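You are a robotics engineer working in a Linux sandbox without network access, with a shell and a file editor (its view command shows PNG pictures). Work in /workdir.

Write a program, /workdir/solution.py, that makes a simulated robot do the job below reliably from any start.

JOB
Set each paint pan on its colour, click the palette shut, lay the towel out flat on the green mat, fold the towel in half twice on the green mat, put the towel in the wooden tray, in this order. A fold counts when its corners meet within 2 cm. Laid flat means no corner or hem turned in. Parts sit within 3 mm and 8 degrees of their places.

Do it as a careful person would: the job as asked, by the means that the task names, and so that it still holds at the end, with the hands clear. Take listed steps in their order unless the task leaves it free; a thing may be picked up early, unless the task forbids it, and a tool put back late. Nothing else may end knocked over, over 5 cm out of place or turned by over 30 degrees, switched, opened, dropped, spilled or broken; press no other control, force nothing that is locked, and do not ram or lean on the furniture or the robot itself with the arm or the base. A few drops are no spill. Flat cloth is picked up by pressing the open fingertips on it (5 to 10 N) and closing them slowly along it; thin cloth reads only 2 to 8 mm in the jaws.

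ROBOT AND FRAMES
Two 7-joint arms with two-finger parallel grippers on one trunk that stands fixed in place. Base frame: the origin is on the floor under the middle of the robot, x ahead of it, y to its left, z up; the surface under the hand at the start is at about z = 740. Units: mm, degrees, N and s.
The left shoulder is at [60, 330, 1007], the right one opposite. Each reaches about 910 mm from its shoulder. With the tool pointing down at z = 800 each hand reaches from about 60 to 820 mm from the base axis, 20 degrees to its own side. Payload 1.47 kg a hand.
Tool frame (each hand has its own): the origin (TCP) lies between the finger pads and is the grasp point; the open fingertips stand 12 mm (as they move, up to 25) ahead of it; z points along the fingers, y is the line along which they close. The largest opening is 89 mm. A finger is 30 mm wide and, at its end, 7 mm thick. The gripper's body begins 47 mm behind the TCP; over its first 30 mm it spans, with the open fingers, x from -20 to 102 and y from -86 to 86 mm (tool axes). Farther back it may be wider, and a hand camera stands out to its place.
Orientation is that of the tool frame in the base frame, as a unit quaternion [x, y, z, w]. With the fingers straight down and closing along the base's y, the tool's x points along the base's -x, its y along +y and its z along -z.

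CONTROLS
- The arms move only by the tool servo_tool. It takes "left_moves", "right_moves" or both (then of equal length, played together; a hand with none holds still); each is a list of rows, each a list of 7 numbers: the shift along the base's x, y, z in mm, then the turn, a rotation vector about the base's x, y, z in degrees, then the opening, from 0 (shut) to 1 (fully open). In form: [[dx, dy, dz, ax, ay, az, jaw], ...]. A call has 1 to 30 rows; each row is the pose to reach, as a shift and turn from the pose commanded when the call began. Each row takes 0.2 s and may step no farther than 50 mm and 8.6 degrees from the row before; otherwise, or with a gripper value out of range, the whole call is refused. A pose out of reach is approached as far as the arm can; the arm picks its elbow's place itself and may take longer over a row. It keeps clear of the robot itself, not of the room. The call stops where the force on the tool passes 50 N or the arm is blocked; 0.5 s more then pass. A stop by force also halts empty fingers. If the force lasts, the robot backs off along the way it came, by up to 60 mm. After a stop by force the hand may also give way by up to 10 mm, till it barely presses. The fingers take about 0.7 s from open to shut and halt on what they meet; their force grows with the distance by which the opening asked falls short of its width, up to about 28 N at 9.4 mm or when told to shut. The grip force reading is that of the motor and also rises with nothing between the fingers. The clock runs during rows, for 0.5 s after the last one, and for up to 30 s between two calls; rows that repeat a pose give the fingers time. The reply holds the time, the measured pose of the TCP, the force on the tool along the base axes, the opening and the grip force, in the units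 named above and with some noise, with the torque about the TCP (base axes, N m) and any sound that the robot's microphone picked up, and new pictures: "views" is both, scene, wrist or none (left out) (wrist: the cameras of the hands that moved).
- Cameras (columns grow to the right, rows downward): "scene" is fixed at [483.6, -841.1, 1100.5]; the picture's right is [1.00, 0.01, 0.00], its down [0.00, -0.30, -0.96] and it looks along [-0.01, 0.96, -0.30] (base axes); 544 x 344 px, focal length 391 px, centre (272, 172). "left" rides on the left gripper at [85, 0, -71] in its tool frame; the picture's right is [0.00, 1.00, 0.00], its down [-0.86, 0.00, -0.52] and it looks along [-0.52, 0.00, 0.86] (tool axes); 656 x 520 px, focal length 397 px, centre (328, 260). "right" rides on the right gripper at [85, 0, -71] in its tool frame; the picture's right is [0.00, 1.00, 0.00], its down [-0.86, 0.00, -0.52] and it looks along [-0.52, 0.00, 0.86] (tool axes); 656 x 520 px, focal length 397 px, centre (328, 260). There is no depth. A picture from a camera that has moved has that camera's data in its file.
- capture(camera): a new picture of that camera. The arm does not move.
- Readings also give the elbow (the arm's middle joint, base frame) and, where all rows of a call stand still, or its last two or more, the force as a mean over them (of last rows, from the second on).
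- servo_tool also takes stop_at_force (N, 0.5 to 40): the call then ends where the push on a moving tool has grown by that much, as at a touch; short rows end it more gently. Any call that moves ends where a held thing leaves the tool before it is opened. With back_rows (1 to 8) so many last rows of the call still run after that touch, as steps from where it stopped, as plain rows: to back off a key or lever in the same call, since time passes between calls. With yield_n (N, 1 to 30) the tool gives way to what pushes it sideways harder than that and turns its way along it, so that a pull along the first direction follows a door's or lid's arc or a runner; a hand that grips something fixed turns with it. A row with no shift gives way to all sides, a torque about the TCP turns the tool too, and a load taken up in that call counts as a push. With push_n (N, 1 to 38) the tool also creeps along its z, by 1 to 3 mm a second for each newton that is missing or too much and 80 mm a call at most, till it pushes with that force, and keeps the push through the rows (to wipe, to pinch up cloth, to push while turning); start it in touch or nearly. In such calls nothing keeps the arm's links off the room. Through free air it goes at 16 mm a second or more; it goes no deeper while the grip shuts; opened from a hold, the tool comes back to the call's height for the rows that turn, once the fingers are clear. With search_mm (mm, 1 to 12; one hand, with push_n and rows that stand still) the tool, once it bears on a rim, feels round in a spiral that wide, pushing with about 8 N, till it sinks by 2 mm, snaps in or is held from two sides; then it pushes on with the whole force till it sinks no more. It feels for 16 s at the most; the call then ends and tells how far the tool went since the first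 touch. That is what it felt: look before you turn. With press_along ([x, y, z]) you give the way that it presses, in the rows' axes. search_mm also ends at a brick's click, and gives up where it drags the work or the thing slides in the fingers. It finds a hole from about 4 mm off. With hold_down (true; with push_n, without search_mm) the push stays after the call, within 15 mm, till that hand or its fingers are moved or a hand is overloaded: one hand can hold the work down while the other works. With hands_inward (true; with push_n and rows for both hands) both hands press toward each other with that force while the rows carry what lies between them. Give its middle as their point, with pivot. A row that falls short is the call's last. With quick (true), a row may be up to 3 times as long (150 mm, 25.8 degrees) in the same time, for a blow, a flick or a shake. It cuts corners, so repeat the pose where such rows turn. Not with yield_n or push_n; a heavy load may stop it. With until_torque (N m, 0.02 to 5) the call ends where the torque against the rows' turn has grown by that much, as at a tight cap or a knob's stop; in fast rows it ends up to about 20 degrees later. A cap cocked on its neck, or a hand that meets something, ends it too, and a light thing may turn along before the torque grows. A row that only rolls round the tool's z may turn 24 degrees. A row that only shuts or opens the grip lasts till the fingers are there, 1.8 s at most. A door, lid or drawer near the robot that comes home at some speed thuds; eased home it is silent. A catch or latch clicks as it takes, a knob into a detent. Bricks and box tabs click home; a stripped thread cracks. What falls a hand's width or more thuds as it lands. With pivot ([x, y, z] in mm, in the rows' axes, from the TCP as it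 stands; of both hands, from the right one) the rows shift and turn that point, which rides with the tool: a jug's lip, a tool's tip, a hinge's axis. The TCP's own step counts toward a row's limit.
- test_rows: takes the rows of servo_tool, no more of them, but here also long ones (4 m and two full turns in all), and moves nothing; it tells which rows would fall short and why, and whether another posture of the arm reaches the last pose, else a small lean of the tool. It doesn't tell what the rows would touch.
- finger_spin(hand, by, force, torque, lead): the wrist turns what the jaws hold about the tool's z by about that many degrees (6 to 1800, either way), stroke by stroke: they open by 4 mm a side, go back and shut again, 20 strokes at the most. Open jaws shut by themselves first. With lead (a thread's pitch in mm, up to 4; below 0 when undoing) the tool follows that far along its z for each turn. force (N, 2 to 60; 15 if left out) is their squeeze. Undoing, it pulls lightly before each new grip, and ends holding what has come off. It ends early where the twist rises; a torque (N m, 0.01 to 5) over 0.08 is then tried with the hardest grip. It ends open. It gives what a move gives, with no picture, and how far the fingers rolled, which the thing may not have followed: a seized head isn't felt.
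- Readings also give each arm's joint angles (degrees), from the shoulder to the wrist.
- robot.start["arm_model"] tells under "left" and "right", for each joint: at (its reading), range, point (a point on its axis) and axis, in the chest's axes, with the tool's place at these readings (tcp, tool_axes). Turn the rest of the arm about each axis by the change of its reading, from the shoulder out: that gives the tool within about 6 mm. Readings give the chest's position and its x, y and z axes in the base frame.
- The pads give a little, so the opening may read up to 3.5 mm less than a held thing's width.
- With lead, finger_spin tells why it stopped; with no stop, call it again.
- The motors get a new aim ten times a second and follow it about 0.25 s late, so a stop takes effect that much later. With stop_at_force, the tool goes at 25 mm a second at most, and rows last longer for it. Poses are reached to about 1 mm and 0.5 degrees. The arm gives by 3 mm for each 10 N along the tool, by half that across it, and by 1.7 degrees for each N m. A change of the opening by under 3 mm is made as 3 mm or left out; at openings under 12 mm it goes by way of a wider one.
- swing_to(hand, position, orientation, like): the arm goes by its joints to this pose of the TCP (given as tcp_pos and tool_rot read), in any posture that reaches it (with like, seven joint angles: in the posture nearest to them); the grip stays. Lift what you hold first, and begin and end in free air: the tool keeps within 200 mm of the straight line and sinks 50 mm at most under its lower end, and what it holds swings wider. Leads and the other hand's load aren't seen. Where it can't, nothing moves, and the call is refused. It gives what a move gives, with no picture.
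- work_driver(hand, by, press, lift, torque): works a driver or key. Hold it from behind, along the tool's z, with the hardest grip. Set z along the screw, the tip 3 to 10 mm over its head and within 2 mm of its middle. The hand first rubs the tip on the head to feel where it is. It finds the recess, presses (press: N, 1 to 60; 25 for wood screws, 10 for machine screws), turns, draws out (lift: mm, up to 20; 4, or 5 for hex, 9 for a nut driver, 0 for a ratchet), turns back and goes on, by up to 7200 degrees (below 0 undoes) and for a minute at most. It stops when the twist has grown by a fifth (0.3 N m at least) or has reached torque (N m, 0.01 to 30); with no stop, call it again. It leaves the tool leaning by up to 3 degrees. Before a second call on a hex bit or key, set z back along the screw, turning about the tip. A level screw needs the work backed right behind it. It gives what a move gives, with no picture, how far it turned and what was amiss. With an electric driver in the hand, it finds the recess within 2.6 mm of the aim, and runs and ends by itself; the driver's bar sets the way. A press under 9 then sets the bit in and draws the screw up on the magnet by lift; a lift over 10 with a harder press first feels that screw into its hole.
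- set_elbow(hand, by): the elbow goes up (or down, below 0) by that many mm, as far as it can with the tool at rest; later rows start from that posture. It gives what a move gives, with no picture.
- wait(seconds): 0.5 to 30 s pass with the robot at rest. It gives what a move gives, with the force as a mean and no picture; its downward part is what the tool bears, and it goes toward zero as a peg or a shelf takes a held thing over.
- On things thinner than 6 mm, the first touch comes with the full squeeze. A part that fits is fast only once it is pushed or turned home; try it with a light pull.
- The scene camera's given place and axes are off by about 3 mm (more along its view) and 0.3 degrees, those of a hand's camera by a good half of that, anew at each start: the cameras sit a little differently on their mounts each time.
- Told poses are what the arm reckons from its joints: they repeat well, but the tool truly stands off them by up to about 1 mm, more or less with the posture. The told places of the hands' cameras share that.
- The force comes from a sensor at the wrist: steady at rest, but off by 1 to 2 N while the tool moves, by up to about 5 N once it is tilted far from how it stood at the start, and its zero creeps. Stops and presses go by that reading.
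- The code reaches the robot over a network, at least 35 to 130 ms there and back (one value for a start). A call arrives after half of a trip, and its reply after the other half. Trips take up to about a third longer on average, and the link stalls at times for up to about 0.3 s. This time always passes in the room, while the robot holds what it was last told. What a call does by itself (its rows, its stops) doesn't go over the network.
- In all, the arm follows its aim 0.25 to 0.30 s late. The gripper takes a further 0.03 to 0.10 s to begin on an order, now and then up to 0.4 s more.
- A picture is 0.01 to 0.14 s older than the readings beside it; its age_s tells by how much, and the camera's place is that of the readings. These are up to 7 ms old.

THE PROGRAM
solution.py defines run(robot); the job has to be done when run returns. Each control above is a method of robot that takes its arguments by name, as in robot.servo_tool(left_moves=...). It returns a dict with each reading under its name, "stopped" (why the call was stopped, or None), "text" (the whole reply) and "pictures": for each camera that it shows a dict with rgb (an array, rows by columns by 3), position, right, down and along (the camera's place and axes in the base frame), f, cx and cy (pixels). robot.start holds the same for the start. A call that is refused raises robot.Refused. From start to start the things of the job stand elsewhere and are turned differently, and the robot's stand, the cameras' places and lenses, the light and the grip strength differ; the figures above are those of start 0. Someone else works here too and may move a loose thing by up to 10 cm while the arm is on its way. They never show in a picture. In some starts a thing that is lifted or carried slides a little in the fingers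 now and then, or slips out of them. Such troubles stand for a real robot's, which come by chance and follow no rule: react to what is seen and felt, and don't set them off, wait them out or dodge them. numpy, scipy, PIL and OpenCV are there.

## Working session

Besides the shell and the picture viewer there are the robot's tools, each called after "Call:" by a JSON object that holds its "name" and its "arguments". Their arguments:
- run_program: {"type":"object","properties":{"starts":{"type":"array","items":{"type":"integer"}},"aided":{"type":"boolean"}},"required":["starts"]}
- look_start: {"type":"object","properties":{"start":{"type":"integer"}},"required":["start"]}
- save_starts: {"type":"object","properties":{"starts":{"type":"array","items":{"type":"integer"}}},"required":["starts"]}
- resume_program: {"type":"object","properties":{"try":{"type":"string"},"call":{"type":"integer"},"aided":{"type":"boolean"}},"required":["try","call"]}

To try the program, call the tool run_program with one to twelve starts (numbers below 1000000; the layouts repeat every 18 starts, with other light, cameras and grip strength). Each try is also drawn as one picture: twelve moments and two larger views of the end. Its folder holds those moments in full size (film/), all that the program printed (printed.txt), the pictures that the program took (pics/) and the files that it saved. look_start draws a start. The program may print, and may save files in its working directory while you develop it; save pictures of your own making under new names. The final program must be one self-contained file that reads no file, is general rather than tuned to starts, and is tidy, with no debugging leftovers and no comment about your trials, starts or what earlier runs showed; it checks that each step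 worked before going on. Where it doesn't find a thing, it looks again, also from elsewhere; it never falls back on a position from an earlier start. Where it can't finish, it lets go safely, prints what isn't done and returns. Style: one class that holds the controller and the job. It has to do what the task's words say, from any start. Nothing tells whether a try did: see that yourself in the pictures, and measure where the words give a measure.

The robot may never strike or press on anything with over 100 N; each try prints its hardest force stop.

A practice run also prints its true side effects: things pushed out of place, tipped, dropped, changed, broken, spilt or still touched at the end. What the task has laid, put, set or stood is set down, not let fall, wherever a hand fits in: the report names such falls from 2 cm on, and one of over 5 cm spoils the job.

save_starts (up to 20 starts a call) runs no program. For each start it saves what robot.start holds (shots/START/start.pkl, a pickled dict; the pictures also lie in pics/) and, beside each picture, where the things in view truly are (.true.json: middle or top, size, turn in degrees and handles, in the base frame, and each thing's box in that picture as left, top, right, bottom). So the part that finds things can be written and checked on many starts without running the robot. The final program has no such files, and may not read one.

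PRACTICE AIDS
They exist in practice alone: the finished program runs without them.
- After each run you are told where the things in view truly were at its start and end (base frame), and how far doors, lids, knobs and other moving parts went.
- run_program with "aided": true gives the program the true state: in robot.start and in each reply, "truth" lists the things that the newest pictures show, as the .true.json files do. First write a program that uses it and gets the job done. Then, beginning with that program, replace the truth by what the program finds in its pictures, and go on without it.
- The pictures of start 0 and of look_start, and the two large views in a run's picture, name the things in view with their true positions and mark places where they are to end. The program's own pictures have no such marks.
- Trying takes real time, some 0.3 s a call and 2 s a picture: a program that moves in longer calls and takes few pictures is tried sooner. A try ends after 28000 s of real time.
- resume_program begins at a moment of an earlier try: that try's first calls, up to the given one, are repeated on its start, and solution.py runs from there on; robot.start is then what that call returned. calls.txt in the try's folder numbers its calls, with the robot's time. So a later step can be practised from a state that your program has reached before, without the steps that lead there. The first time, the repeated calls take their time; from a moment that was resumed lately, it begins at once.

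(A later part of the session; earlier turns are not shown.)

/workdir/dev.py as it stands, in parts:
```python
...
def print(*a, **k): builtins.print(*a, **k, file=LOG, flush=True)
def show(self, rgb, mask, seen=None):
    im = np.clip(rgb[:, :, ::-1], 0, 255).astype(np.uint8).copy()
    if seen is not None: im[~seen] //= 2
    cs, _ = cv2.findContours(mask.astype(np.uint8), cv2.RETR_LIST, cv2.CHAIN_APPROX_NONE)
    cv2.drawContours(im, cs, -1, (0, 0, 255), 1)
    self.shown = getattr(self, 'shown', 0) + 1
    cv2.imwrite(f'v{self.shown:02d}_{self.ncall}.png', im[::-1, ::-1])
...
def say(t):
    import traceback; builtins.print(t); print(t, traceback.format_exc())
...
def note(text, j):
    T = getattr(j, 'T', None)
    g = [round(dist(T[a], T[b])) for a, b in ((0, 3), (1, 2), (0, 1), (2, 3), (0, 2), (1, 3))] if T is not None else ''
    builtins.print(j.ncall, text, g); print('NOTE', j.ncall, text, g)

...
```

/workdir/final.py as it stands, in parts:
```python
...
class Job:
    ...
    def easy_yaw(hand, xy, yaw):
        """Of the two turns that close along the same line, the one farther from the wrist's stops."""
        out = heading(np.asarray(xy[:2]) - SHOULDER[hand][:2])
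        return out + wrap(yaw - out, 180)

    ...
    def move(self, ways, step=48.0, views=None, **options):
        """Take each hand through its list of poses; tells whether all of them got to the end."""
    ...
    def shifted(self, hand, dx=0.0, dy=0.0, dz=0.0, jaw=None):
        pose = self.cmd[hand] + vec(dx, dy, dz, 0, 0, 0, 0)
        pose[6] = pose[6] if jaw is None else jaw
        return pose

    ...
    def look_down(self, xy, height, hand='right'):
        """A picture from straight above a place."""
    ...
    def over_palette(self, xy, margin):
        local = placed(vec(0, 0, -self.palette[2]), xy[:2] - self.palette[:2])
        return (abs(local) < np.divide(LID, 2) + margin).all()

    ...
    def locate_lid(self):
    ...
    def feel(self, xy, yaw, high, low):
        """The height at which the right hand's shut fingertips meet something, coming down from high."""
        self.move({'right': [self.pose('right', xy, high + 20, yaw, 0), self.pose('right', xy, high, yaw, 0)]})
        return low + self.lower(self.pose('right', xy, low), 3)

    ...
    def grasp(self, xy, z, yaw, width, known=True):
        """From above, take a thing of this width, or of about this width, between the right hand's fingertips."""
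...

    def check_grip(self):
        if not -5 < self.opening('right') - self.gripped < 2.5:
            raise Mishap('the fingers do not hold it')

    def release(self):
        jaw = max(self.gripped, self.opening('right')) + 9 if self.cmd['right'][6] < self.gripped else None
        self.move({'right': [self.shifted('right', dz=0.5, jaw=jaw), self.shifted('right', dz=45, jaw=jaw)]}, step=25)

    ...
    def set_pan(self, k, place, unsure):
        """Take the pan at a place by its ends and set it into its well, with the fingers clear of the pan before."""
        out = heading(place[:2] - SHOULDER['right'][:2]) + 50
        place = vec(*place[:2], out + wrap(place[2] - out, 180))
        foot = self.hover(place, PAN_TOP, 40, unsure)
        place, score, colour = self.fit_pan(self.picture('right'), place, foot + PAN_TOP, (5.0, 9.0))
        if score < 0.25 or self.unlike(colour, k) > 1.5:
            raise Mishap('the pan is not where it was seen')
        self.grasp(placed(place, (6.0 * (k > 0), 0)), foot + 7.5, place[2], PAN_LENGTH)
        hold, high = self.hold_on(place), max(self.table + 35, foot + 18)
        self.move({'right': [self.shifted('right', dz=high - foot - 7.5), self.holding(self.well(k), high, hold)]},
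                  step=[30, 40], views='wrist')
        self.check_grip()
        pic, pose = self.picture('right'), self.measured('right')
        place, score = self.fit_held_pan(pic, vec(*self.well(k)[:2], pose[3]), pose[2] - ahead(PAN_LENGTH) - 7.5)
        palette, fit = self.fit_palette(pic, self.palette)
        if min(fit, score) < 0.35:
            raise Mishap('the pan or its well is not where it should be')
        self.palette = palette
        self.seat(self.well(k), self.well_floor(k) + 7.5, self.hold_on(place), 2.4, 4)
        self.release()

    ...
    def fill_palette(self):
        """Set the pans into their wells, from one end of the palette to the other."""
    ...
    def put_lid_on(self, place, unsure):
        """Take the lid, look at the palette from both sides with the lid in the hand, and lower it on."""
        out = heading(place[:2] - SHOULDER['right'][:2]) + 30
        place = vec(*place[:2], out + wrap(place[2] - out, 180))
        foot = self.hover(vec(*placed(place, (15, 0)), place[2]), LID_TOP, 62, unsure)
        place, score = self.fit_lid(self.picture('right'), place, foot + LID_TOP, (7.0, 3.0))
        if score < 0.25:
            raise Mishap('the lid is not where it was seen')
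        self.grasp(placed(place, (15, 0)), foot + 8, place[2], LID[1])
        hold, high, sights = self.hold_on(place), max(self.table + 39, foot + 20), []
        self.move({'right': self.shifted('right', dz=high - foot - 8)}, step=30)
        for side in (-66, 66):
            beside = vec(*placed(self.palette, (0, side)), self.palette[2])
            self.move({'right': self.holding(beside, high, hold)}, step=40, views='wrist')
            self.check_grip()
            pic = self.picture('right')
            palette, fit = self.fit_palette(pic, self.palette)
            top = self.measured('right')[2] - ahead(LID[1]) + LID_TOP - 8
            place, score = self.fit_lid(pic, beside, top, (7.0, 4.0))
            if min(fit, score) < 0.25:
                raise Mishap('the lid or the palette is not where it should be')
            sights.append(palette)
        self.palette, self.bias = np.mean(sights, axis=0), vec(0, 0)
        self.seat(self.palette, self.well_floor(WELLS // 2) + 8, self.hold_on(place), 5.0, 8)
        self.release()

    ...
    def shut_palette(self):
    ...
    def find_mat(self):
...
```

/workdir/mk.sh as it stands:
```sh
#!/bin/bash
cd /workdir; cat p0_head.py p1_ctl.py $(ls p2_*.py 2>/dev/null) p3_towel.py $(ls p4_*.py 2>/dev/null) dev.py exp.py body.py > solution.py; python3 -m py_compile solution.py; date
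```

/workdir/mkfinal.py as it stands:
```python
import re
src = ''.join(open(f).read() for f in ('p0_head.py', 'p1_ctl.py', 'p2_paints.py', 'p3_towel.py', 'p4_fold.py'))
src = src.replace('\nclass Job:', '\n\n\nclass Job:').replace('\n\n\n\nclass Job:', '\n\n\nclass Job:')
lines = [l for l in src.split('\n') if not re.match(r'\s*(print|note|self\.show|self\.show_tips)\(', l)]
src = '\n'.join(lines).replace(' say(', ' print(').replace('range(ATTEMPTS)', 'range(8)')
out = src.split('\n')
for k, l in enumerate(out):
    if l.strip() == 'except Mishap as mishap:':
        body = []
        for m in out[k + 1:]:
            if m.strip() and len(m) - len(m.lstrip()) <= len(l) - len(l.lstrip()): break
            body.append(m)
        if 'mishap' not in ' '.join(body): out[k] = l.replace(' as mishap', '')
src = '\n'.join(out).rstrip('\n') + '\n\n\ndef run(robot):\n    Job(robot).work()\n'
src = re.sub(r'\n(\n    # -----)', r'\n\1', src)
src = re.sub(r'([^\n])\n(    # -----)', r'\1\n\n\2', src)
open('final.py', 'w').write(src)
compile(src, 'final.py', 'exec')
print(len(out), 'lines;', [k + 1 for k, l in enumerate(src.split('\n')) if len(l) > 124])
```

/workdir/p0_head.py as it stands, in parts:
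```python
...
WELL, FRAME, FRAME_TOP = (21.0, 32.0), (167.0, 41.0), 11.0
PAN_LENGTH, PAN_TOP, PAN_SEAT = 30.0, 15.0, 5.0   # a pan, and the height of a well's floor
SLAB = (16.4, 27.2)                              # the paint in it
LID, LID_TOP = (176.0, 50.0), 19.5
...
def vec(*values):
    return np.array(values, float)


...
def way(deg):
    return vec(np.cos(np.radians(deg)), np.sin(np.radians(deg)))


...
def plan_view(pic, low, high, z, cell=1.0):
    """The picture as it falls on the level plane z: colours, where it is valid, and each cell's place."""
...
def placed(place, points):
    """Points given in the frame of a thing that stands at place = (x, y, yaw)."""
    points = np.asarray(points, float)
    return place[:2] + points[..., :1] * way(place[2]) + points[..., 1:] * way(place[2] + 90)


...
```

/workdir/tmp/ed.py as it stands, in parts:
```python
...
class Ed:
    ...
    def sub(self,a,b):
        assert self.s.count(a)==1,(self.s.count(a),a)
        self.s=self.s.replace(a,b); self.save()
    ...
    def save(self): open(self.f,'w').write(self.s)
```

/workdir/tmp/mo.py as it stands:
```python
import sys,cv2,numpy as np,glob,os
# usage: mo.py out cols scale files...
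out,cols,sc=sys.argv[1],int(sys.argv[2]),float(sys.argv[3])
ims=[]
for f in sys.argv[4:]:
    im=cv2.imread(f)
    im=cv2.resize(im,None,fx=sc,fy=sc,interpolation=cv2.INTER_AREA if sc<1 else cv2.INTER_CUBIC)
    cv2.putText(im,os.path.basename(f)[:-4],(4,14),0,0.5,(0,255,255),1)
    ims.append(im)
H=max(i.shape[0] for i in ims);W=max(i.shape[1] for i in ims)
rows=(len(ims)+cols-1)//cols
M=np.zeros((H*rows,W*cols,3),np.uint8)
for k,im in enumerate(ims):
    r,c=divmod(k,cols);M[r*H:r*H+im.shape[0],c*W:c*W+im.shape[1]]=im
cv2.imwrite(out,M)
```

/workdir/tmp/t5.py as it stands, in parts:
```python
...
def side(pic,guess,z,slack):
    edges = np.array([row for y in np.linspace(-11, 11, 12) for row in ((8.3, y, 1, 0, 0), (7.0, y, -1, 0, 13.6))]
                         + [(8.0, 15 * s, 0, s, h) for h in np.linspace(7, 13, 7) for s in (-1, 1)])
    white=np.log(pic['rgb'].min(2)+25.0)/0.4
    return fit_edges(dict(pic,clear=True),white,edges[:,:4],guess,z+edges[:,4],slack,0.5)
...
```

```bash
cd /workdir && mkdir -p tmp/v12 && cp p*.py final.py tmp/v12/ && python3 - <<'E'
import sys; sys.path.insert(0,'tmp')
from ed import Ed
e=Ed('p2_paints.py')
e.sub("""    def check_grip(self):""",'''    def take(self, place, size, height, offset, z, unsure):
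        """Take a pan or the lid off the table; one that has failed before and fails again is drawn clear."""
        try:
            self.grasp(placed(place, (offset, 0)), z, place[2], size[1])
        except Mishap:
            if unsure and not self.over_palette(place, 0):
                self.release()
                self.draw_clear(place, size, height)
            raise

    def draw_clear(self, place, size, height):
        """Press on a thing that stands too near to another for the fingers, and draw it toward its freest side."""
        reach = max(size) / 2 + 75
        pic = self.look_down(place[:2], 170 + reach)
        rgb, seen, xy = plan_view(pic, place[:2] - reach, place[:2] + reach, self.table + height / 2, 1.5)
        shade = np.log(cv2.blur(rgb, (3, 3)) + 6.0)
        shade -= np.median(shade[seen], axis=0)

        def apart(shift):
            local = placed(vec(0, 0, -place[2]), xy - place[:2] - shift)
            return np.linalg.norm(np.maximum(abs(local) - np.divide(size, 2), 0), axis=-1)

        others = (apart(0) > 4) & (~seen | (np.ptp(shade, axis=-1) > 0.2) | (shade.mean(-1) > 0.4))
        shift = min((24 * way(turn) for turn in range(0, 360, 15)), key=lambda s: np.exp(-apart(s)[others] / 10).sum())
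        top = self.table + height
        yaw = self.easy_yaw('right', place, place[2] + 90 * (size[1] > size[0]))
        self.show(rgb, others, seen)
        print('draw', place, shift)
        if abs(self.feel(place[:2], yaw, top + 20, top - 6) - top) < 4:
            self.move({'right': [self.cmd['right']] * 2 + [self.shifted('right', *shift)] * 2}, step=4, push_n=3)
        self.move({'right': self.shifted('right', dz=45)})

    def check_grip(self):''')
e.sub("self.grasp(placed(place, (6.0 * (k > 0), 0)), foot + 7.5, place[2], PAN_LENGTH)","self.take(place, (PAN_WIDTH, PAN_LENGTH), PAN_TOP, 6.0 * (k > 0), foot + 7.5, unsure)")
e.sub("self.grasp(placed(place, (15, 0)), foot + 8, place[2], LID[1])","self.take(place, LID, LID_TOP, 15.0, foot + 8, unsure)")
e=Ed('p0_head.py')
e.sub("PAN_LENGTH, PAN_TOP, PAN_SEAT = 30.0, 15.0, 5.0   # a pan, and the height of a well's floor","PAN_WIDTH, PAN_LENGTH, PAN_TOP = 19.0, 30.0, 15.0\nPAN_SEAT = 5.0                                   # the height of a well's floor")
e.sub("# the paint in it","# the paint in a pan")
E
cat > body.py <<'E'
ATTEMPTS = 3
def run(robot):
    j = Job(robot)
    try:
        j.find_mat(); j.fill_palette()
        a = j.locate_lid(); j.draw_clear(a, LID, LID_TOP); builtins.print('lid', a, j.locate_lid())
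        j.shut_palette()
    except Exception as e: say(f'Stopped {e}')
    note('END', j)
E
./mk.sh
```

```text
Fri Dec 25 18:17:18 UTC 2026
```

Call:
{"name": "run_program", "arguments": {"starts": [308], "aided": true}}

```text
start 308: the program ran to its end; ended at 211 s after 128 calls; force stops 0; side effects: none; picture: runs/101_start308/film.png
truly, at the start (base frame, mm): pocket palette middle [465.0, -110.0, 745.0], turned -90.0 degrees; paint pan middle [548.0, -9.0, 749.0], turned 131.0 degrees; paint pan middle [558.0, -68.0, 747.0], turned -116.0 degrees; paint pan middle [569.0, -197.0, 747.0], turned -134.0 degrees; paint pan middle [393.0, -322.0, 747.0], turned -129.0 degrees; paint pan middle [621.0, -6.0, 749.0], turned 137.0 degrees; paint pan middle [557.0, -113.0, 747.0], turned -86.0 degrees; paint pan middle [465.0, -228.0, 747.0], turned 90.0 degrees; palette lid middle [653.0, -283.0, 750.0], turned 6.0 degrees; towel middle [775.0, -122.0, 758.0], its own corners [[772.0, -90.0, 741.0], [834.0, -218.0, 742.0], [784.0, -135.0, 779.0], [722.0, 3.0, 742.0]], 25% lying open; green mat top [490.0, 305.0, 742.0], turned 90.0 degrees; cloth tray top [318.0, -150.0, 745.0], turned -90.0 degrees; wooden tray middle [318.0, -150.0, 752.0], turned -90.0 degrees
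truly, at the end (base frame, mm): pocket palette middle [467.0, -110.0, 745.0], turned -90.0 degrees; paint pan middle [467.0, -133.0, 752.0], turned 90.0 degrees; paint pan middle [467.0, -40.0, 752.0], turned -90.0 degrees; paint pan middle [467.0, -87.0, 752.0], turned 92.0 degrees; paint pan middle [466.0, -64.0, 752.0], turned -91.0 degrees; palette lid middle [467.0, -110.0, 755.0], turned 91.0 degrees; towel middle [775.0, -122.0, 758.0], its own corners [[772.0, -90.0, 741.0], [834.0, -218.0, 742.0], [784.0, -135.0, 779.0], [722.0, 3.0, 742.0]], 25% lying open; green mat top [490.0, 305.0, 742.0], turned 90.0 degrees; cloth tray top [318.0, -150.0, 745.0], turned -90.0 degrees; wooden tray middle [318.0, -150.0, 752.0], turned -90.0 degrees; folded t-shirt middle [510.0, 762.0, 771.0], turned -89.0 degrees; fabric stamp middle [242.0, 665.0, 766.0], turned -76.0 degrees; stamp holder middle [325.0, 765.0, 750.0], turned -90.0 degrees; folded t-shirt middle [518.0, 767.0, 750.0], turned -91.0 degrees; fabric stamp middle [242.0, 730.0, 766.0], turned -83.0 degrees; fabric stamp middle [242.0, 795.0, 766.0], turned -87.0 degrees
Looking for the pans again: the fingers do not hold it.
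lid [ 656.44761963 -284.02920532    5.7105937 ] [ 649.35032959 -269.18464966    5.37637829]
128 END [106, 104, 142, 156, 60, 248]
```

```bash
cd /workdir && python3 mkfinal.py && cp final.py solution.py; grep -A5 '^draw' runs/101_start308/log.txt | grep -v TOWEL | sed 's/q\[[^]]*\]//g' | cut -c1-170; python3 tmp/mo.py tmp/m.png 4 2 runs/101_start308/v*.png
```

```text
1619 lines; []
draw [ 656.44761963 -284.02920532    5.7105937 ] [-12.          20.78460969]
[107 servo t=176.8 +1.7 real 2] r 656.5 -284.3 804.1 5.8 0 0 0 F[-0.1,-0.2,0.0] g17 
[108 servo t=179.2 +2.4 real 3] r 656.9 -284 783.8 5.8 0.1 0 0 F[0.4,0.1,0.8] g17  stopped in row 9 (right hand): the force on the tool changed by as muc
[109 servo t=181.6 +2.4 real 5] r 645.1 -263.7 783.8 5.8 0.1 -0.1 0 F[0.7,-1.1,2.7] g17 
[110 servo t=182.5 +0.9 real 2] r 644.3 -263 828.5 5.8 0.2 0 0 F[0.5,0.7,0.6] g17 
[111 servo t=183.5 +1.0 real 1] r 644.4 -262.9 888 5.8 0.1 0 0 F[-0.3,0.0,-0.3] g17 
```

View /workdir/tmp/m.png

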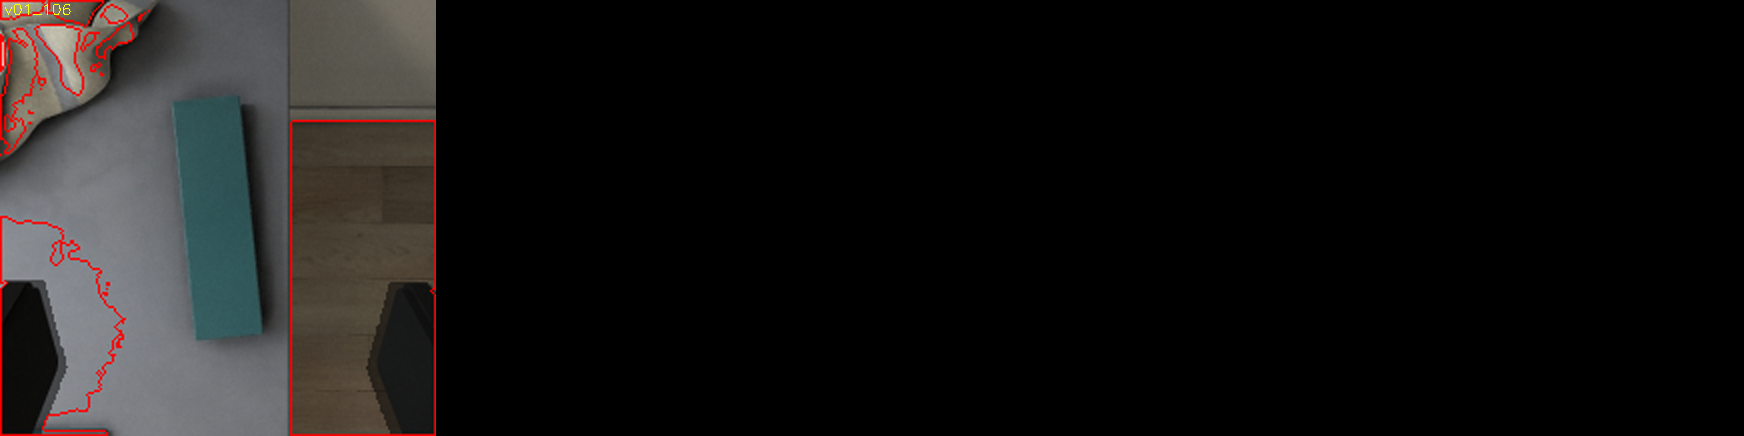

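```bash
cd /workdir && cmp solution.py final.py && wc -l solution.py && python3 -c "import ast;ast.parse(open('solution.py').read());print('ok')"; grep -n "PATIENCE" solution.py
```

```text
1623 solution.py
ok
27:PATIENCE = 1100.0                                # the time after which the towel is not taken up anew
1601:                if self.state['clock'] > PATIENCE:
```

Call:
{"name": "run_program", "arguments": {"starts": [400,403]}}

```text
start 400: the program ran to its end; ended at 406 s after 188 calls; force stops 0; side effects: none; picture: runs/102_start400/film.png
truly, at the start (base frame, mm): pocket palette middle [471.0, -124.0, 745.0], turned -91.0 degrees; paint pan middle [542.0, -45.0, 747.0], turned -80.0 degrees; paint pan middle [534.0, -91.0, 747.0], turned -100.0 degrees; paint pan middle [532.0, -135.0, 747.0], turned -87.0 degrees; paint pan middle [560.0, -179.0, 747.0], turned -37.0 degrees; paint pan middle [628.0, -9.0, 749.0], turned 30.0 degrees; paint pan middle [602.0, -97.0, 747.0], turned -64.0 degrees; paint pan middle [612.0, -195.0, 747.0], turned 14.0 degrees; palette lid middle [549.0, -273.0, 750.0], turned -13.0 degrees; towel middle [777.0, -121.0, 758.0], its own corners [[770.0, -95.0, 741.0], [818.0, -229.0, 741.0], [799.0, -145.0, 783.0], [694.0, 4.0, 741.0]], 25% lying open; green mat top [490.0, 305.0, 742.0], turned 90.0 degrees; cloth tray top [318.0, -150.0, 745.0], turned -90.0 degrees; wooden tray middle [318.0, -150.0, 752.0], turned -90.0 degrees
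truly, at the end (base frame, mm): pocket palette middle [473.0, -123.0, 745.0], turned -91.0 degrees; palette lid middle [473.0, -122.0, 756.0], turned 88.0 degrees; towel middle [313.0, -148.0, 749.0], its own corners [[242.0, -55.0, 748.0], [240.0, -55.0, 746.0], [241.0, -60.0, 748.0], [246.0, -50.0, 747.0]], 26% lying open; green mat top [490.0, 305.0, 742.0], turned 90.0 degrees; cloth tray top [318.0, -150.0, 745.0], turned -90.0 degrees; wooden tray middle [318.0, -150.0, 752.0], turned -90.0 degrees; folded t-shirt middle [509.0, 762.0, 771.0], turned -89.0 degrees; fabric stamp middle [242.0, 665.0, 766.0], turned -76.0 degrees; stamp holder middle [325.0, 765.0, 750.0], turned -90.0 degrees; folded t-shirt middle [518.0, 767.0, 750.0], turned -91.0 degrees; fabric stamp middle [242.0, 730.0, 766.0], turned -83.0 degrees
Looking for the pans again: the fingers do not hold it.

start 403: the program ran to its end; ended at 572 s after 250 calls; force stops 1, the hardest at 50 N; side effects: none; picture: runs/102_start403/film.png
truly, at the start (base frame, mm): pocket palette middle [460.0, -229.0, 745.0], turned -88.0 degrees; paint pan middle [498.0, -109.0, 747.0], turned -110.0 degrees; paint pan middle [523.0, -165.0, 747.0], turned -88.0 degrees; paint pan middle [550.0, -116.0, 747.0], turned 168.0 degrees; paint pan middle [532.0, -241.0, 747.0], turned -63.0 degrees; paint pan middle [619.0, -303.0, 747.0], turned 134.0 degrees; paint pan middle [601.0, -145.0, 747.0], turned -78.0 degrees; paint pan middle [611.0, -204.0, 747.0], turned -68.0 degrees; palette lid middle [587.0, -386.0, 750.0], turned -174.0 degrees; towel middle [759.0, -215.0, 757.0], its own corners [[764.0, -185.0, 747.0], [835.0, -317.0, 744.0], [749.0, -195.0, 770.0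], [674.0, -125.0, 741.0]], 28% lying open; green mat top [490.0, 205.0, 742.0], turned 90.0 degrees; cloth tray top [318.0, -250.0, 745.0], turned -90.0 degrees; wooden tray middle [318.0, -250.0, 752.0], turned -90.0 degrees
truly, at the end (base frame, mm): pocket palette middle [461.0, -228.0, 745.0], turned -88.0 degrees; palette lid middle [461.0, -228.0, 755.0], turned -88.0 degrees; towel middle [314.0, -245.0, 749.0], its own corners [[245.0, -153.0, 754.0], [246.0, -151.0, 748.0], [248.0, -154.0, 746.0], [238.0, -157.0, 759.0]], 26% lying open; green mat top [490.0, 205.0, 742.0], turned 90.0 degrees; cloth tray top [318.0, -250.0, 745.0], turned -90.0 degrees; wooden tray middle [318.0, -250.0, 752.0], turned -90.0 degrees; folded t-shirt middle [509.0, 662.0, 771.0], turned -89.0 degrees; fabric stamp middle [242.0, 565.0, 766.0], turned -76.0 degrees; stamp holder middle [325.0, 665.0, 750.0], turned -90.0 degrees; folded t-shirt middle [518.0, 667.0, 750.0], turned -91.0 degrees; fabric stamp middle [242.0, 630.0, 766.0], turned -83.0 degrees
Looking for the towel again: the towel does not come to lie flat.
```

View /workdir/runs/102_start400/film.png

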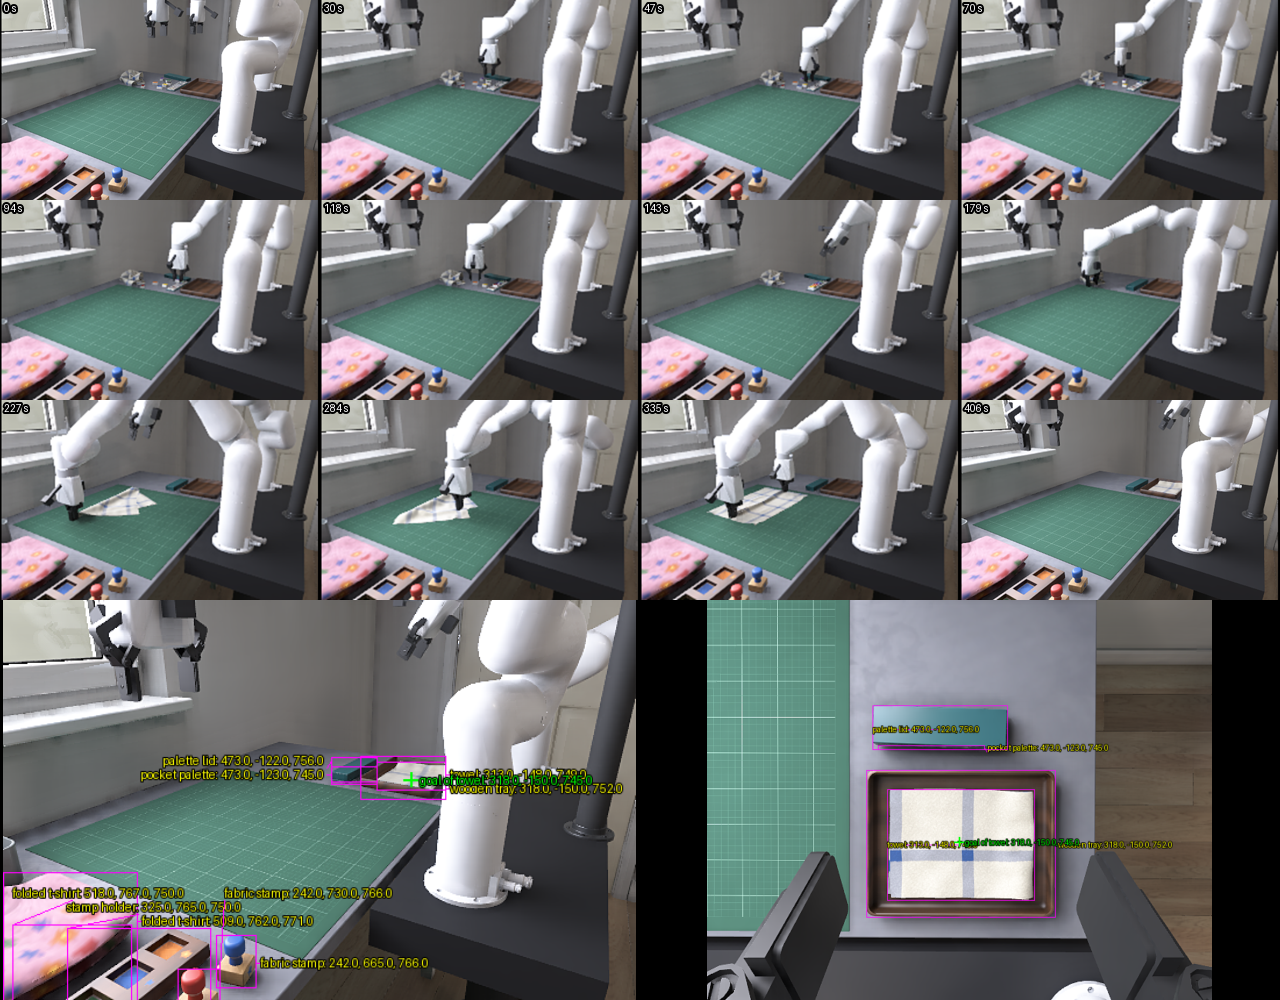

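View /workdir/runs/102_start403/film.png

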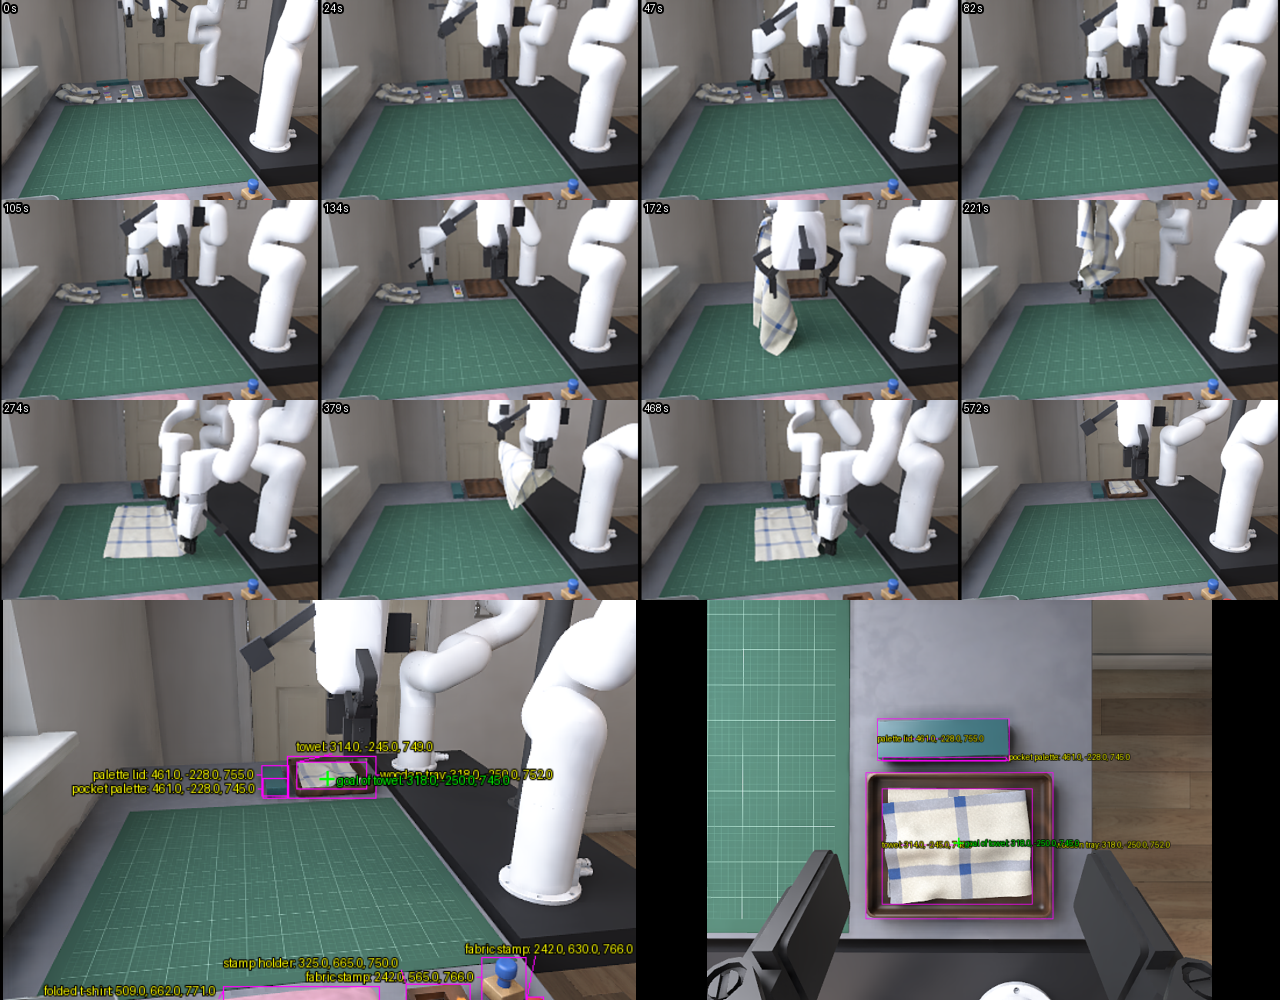

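```bash
cd /workdir/runs; cat 102_start400/printed.txt; echo ----; cat 102_start403/printed.txt; echo; grep -n -i -E "stop|force" 102_start403/calls.txt | head -20; head -5 102_start403/calls.txt; ls 102_start403 102_start403/film; python3 -c "
import numpy as np, itertools
for c in ([[242.0, -55.0, 748.0], [240.0, -55.0, 746.0], [241.0, -60.0, 748.0], [246.0, -50.0, 747.0]],[[245.0, -153.0, 754.0], [246.0, -151.0, 748.0], [248.0, -154.0, 746.0], [238.0, -157.0, 759.0]]):
    c=np.array(c);print(max(np.linalg.norm(a-b) for a,b in itertools.combinations(c,2)))"
```

```text
Looking for the pans again: the fingers do not hold it.
----
Looking for the towel again: the towel does not come to lie flat.

1 4.8 s servo_tool
2 5.9 s servo_tool
3 7.9 s servo_tool
4 12.7 s servo_tool
5 13.8 s servo_tool
102_start403:
calls.txt
film
film.png
pics
printed.txt
solution.py

102_start403/film:
00_0s.png
01_24s.png
02_47s.png
03_82s.png
04_105s.png
05_134s.png
06_172s.png
07_221s.png
08_274s.png
09_379s.png
10_468s.png
11_572s.png
11.224972160321824
16.673332000533065
```

```bash
cd /workdir; cmp solution.py runs/102_start403/solution.py && echo same_as_tried
grep -n -E "open\(|imwrite|imread|pickle|np\.load|np\.save|truth|\.json|import |^class |^def " solution.py; grep -n "print(" solution.py
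ls runs/102_start400/pics | tr '\n' ' ' | cut -c1-3000; echo; ls runs/102_start403/pics | grep png | tr '\n' ' '; echo; grep -v -E "servo_tool$" runs/102_start403/calls.txt | head -100 | tr '\n' ';'
```

```text
same_as_tried
2:from contextlib import suppress
4:import cv2
5:import numpy as np
6:from scipy import interpolate, ndimage, optimize
7:from scipy.spatial.transform import Rotation as Rot
30:class Unfinished(Exception):
34:class Mishap(Exception):
38:def vec(*values):
42:def unit(v):
47:def dist(a, b):
51:def heading(v):
55:def way(deg):
59:def wrap(deg, period=360.0):
63:def disc(radius):
67:def opened(mask, radius):
71:def closed(mask, radius):
75:def grown(mask, radius):
79:def angles(mask, radius):
85:def largest(mask):
92:def axes(pose):
98:def swing(a, b):
104:def ahead(opening):
109:def aimed(tips, z, x, jaw, near):
116:def sideways(point, azimuth, pitch, jaw, back=0.0):
122:def hem_axes(tilt, roll):
127:def project(pic, points):
134:def ray_to(pic, pixels):
140:def on_plane(pic, pixels, z):
145:def crossing(a, u, b, v):
151:def plan_view(pic, low, high, z, cell=1.0):
160:def chroma(rgb):
166:def placed(place, points):
172:def border(size, middle=(0.0, 0.0), gap=1.0):
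183:def fit_edges(pic, inside, edges, guess, z, slack=(4.0, 6.0), depth=0.7, wall=0.0):
211:def colour_at(pic, place, size, z):
218:def boxes(mask, xy, size, slack):
233:class Job:
1622:def run(robot):
784:                print(f'Looking for the pans again: {mishap}.')
842:                print(f'Looking for the lid again: {mishap}.')
1569:                print(f'Looking for the crease again: {mishap}.')
1597:                print(f'Looking for the towel again: {mishap}.')
1617:            print(f'Stopped: {trouble}. Not done: {"; ".join(STEPS[self.done:])}.')
000_left.json 000_left.png 000_right.json 000_right.png 000_scene.json 000_scene.png 002_left.json 002_left.png 007_right.json 007_right.png 008_right.json 008_right.png 009_right.json 009_right.png 012_right.json 012_right.png 017_right.json 017_right.png 024_right.json 024_right.png 029_right.json 029_right.png 035_right.json 035_right.png 040_right.json 040_right.png 046_right.json 046_right.png 054_right.json 054_right.png 055_right.json 055_right.png 060_right.json 060_right.png 065_right.json 065_right.png 072_right.json 072_right.png 077_right.json 077_right.png 083_right.json 083_right.png 088_right.json 088_right.png 094_right.json 094_right.png 099_right.json 099_right.png 104_right.json 104_right.png 106_right.json 106_right.png 108_right.json 108_right.png 114_right.json 114_right.png 115_right.json 115_right.png 126_right.json 126_right.png 136_left.json 136_left.png 136_right.json 136_right.png 137_left.json 137_left.png 137_right.json 137_right.png 138_left.json 138_left.png 138_right.json 138_right.png 139_left.json 139_left.png 139_right.json 139_right.png 141_left.json 141_left.png 141_right.json 141_right.png 151_right.json 151_right.png 156_left.json 156_left.png 156_right.json 156_right.png 158_left.json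 158_left.png 158_right.json 158_right.png 159_left.json 159_left.png 159_right.json 159_right.png 172_left.json 172_left.png 176_left.json 176_left.png 183_left.json 183_left.png 195_left.json 195_left.png 195_right.json 195_right.png 200_left.json 200_left.png 200_right.json 200_right.png 214_left.json 214_left.png 219_left.json 219_left.png 219_right.json 219_right.png 220_right.json 220_right.png 228_right.json 228_right.png 

000_left.png 000_right.png 000_scene.png 002_left.png 007_right.png 009_right.png 011_right.png 014_right.png 019_right.png 028_right.png 033_right.png 042_right.png 047_right.png 053_right.png 058_right.png 064_right.png 069_right.png 075_right.png 080_right.png 087_right.png 091_right.png 097_right.png 099_right.png 101_right.png 107_right.png 108_right.png 119_right.png 130_left.png 130_right.png 131_left.png 131_right.png 132_left.png 132_right.png 142_right.png 147_left.png 147_right.png 148_left.png 148_right.png 149_left.png 149_right.png 162_right.png 166_right.png 181_left.png 181_right.png 185_left.png 185_right.png 188_left.png 188_right.png 192_left.png 192_right.png 194_left.png 194_right.png 197_left.png 197_right.png 199_left.png 199_right.png 205_left.png 205_right.png 206_left.png 214_left.png 214_right.png 215_left.png 215_right.png 216_left.png 216_right.png 225_left.png 231_left.png 231_right.png 232_left.png 232_right.png 233_left.png 233_right.png 234_left.png 234_right.png 235_left.png 235_right.png 247_right.png 250_right.png 265_left.png 265_right.png 269_left.png 269_right.png 283_left.png 287_left.png 287_right.png 290_right.png 297_right.png 
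6 15.8 s swing_to;96 158.5 s swing_to;187 392.0 s swing_to;222 478.6 s swing_to;242 550.4 s swing_to;
```

```bash
cd /workdir; python3 -c "
from PIL import Image, ImageDraw
rows=[('102_start400',['009_right','099_right','195_left','195_right']),('102_start403',['009_right','091_right','265_left','265_right'])]
W,H=492,390
out=Image.new('RGB',(W*4,H*2))
for r,(d,ns) in enumerate(rows):
    for c,n in enumerate(ns):
        im=Image.open(f'runs/{d}/pics/{n}.png').convert('RGB').resize((W,H))
        ImageDraw.Draw(im).text((4,4),d+' '+n,fill=(255,0,0))
        out.paste(im,(c*W,r*H))
out.save('tmp/check102.png')
"
```

```text
(no output)
```

View /workdir/tmp/check102.png

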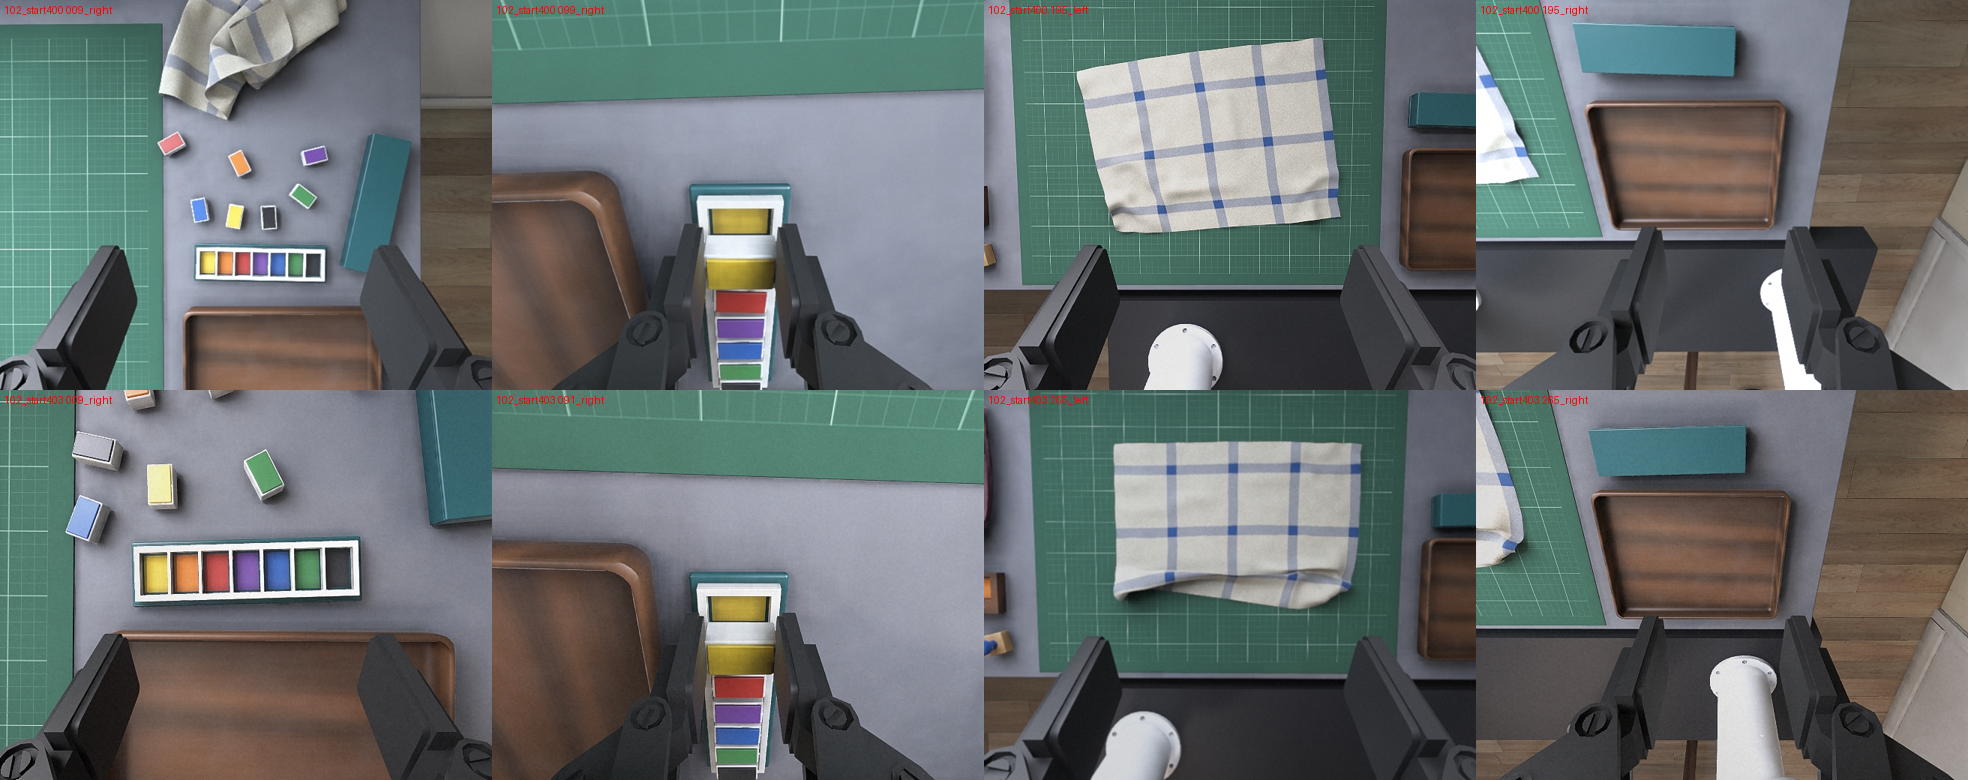

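```bash
cd /workdir; python3 -c "
from PIL import Image, ImageDraw
items=[('102_start403',n) for n in ['181_left','185_left','188_left','192_left','265_left','269_left','283_left','287_left','287_right','290_right','297_right','097_right']]+[('102_start400',n) for n in ['104_right','200_left','214_left','220_right']]
W,H=492,390
out=Image.new('RGB',(W*4,H*4))
for i,(d,n) in enumerate(items):
    im=Image.open(f'runs/{d}/pics/{n}.png').convert('RGB').resize((W,H))
    ImageDraw.Draw(im).text((4,4),d+' '+n,fill=(255,0,0))
    out.paste(im,(i%4*W,i//4*H))
out.save('tmp/check102b.png')
"; sed -n 1575,1623p solution.py
```

```text
                run = (crease - tray[:2]) @ way(tray[2])
                if run < -70:
                    break
                if abs(run - TRAY[0] / 2) < 45:
                    raise
        self.check_tray(tray, slack)

    def tidy_towel(self):
        """Lay the towel out, fold it and put it away; after a mishap, begin again from wherever it lies."""
        for count in range(8):
            try:
                if count == 0:
                    holder = self.take_towel([self.mat_low + (450, -100), *self.right_of_mat()])
                else:
                    holder = self.retake_towel((100, 10, 190)[(count - 1) % 3])
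                quad = self.lay_out(holder)
                self.done = 3
                slack = 14 + 0.6 * count
                crease, yaw = self.fold_towel(quad, slack)
                self.done = 4
                return self.stow_towel(crease, yaw, slack + 3)
            except (Mishap, ValueError, cv2.error) as mishap:
                print(f'Looking for the towel again: {mishap}.')
                self.done, trouble = 2, mishap
                with suppress(Mishap):
                    self.set_down()
                if self.state['clock'] > PATIENCE:
                    break
        raise Unfinished(trouble)

    # ------------------------------------------------------------------ the whole job

    def work(self):
        """Take the steps in their order; where one cannot be done, let go and tell what is left."""
        try:
            self.find_mat()
            self.fill_palette()
            self.done = 1
            self.shut_palette()
            self.done = 2
            self.tidy_towel()
        except Exception as trouble:
            print(f'Stopped: {trouble}. Not done: {"; ".join(STEPS[self.done:])}.')
            with suppress(Mishap):
                self.put_back() if self.done < 2 else self.set_down()


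def run(robot):
    Job(robot).work()
```

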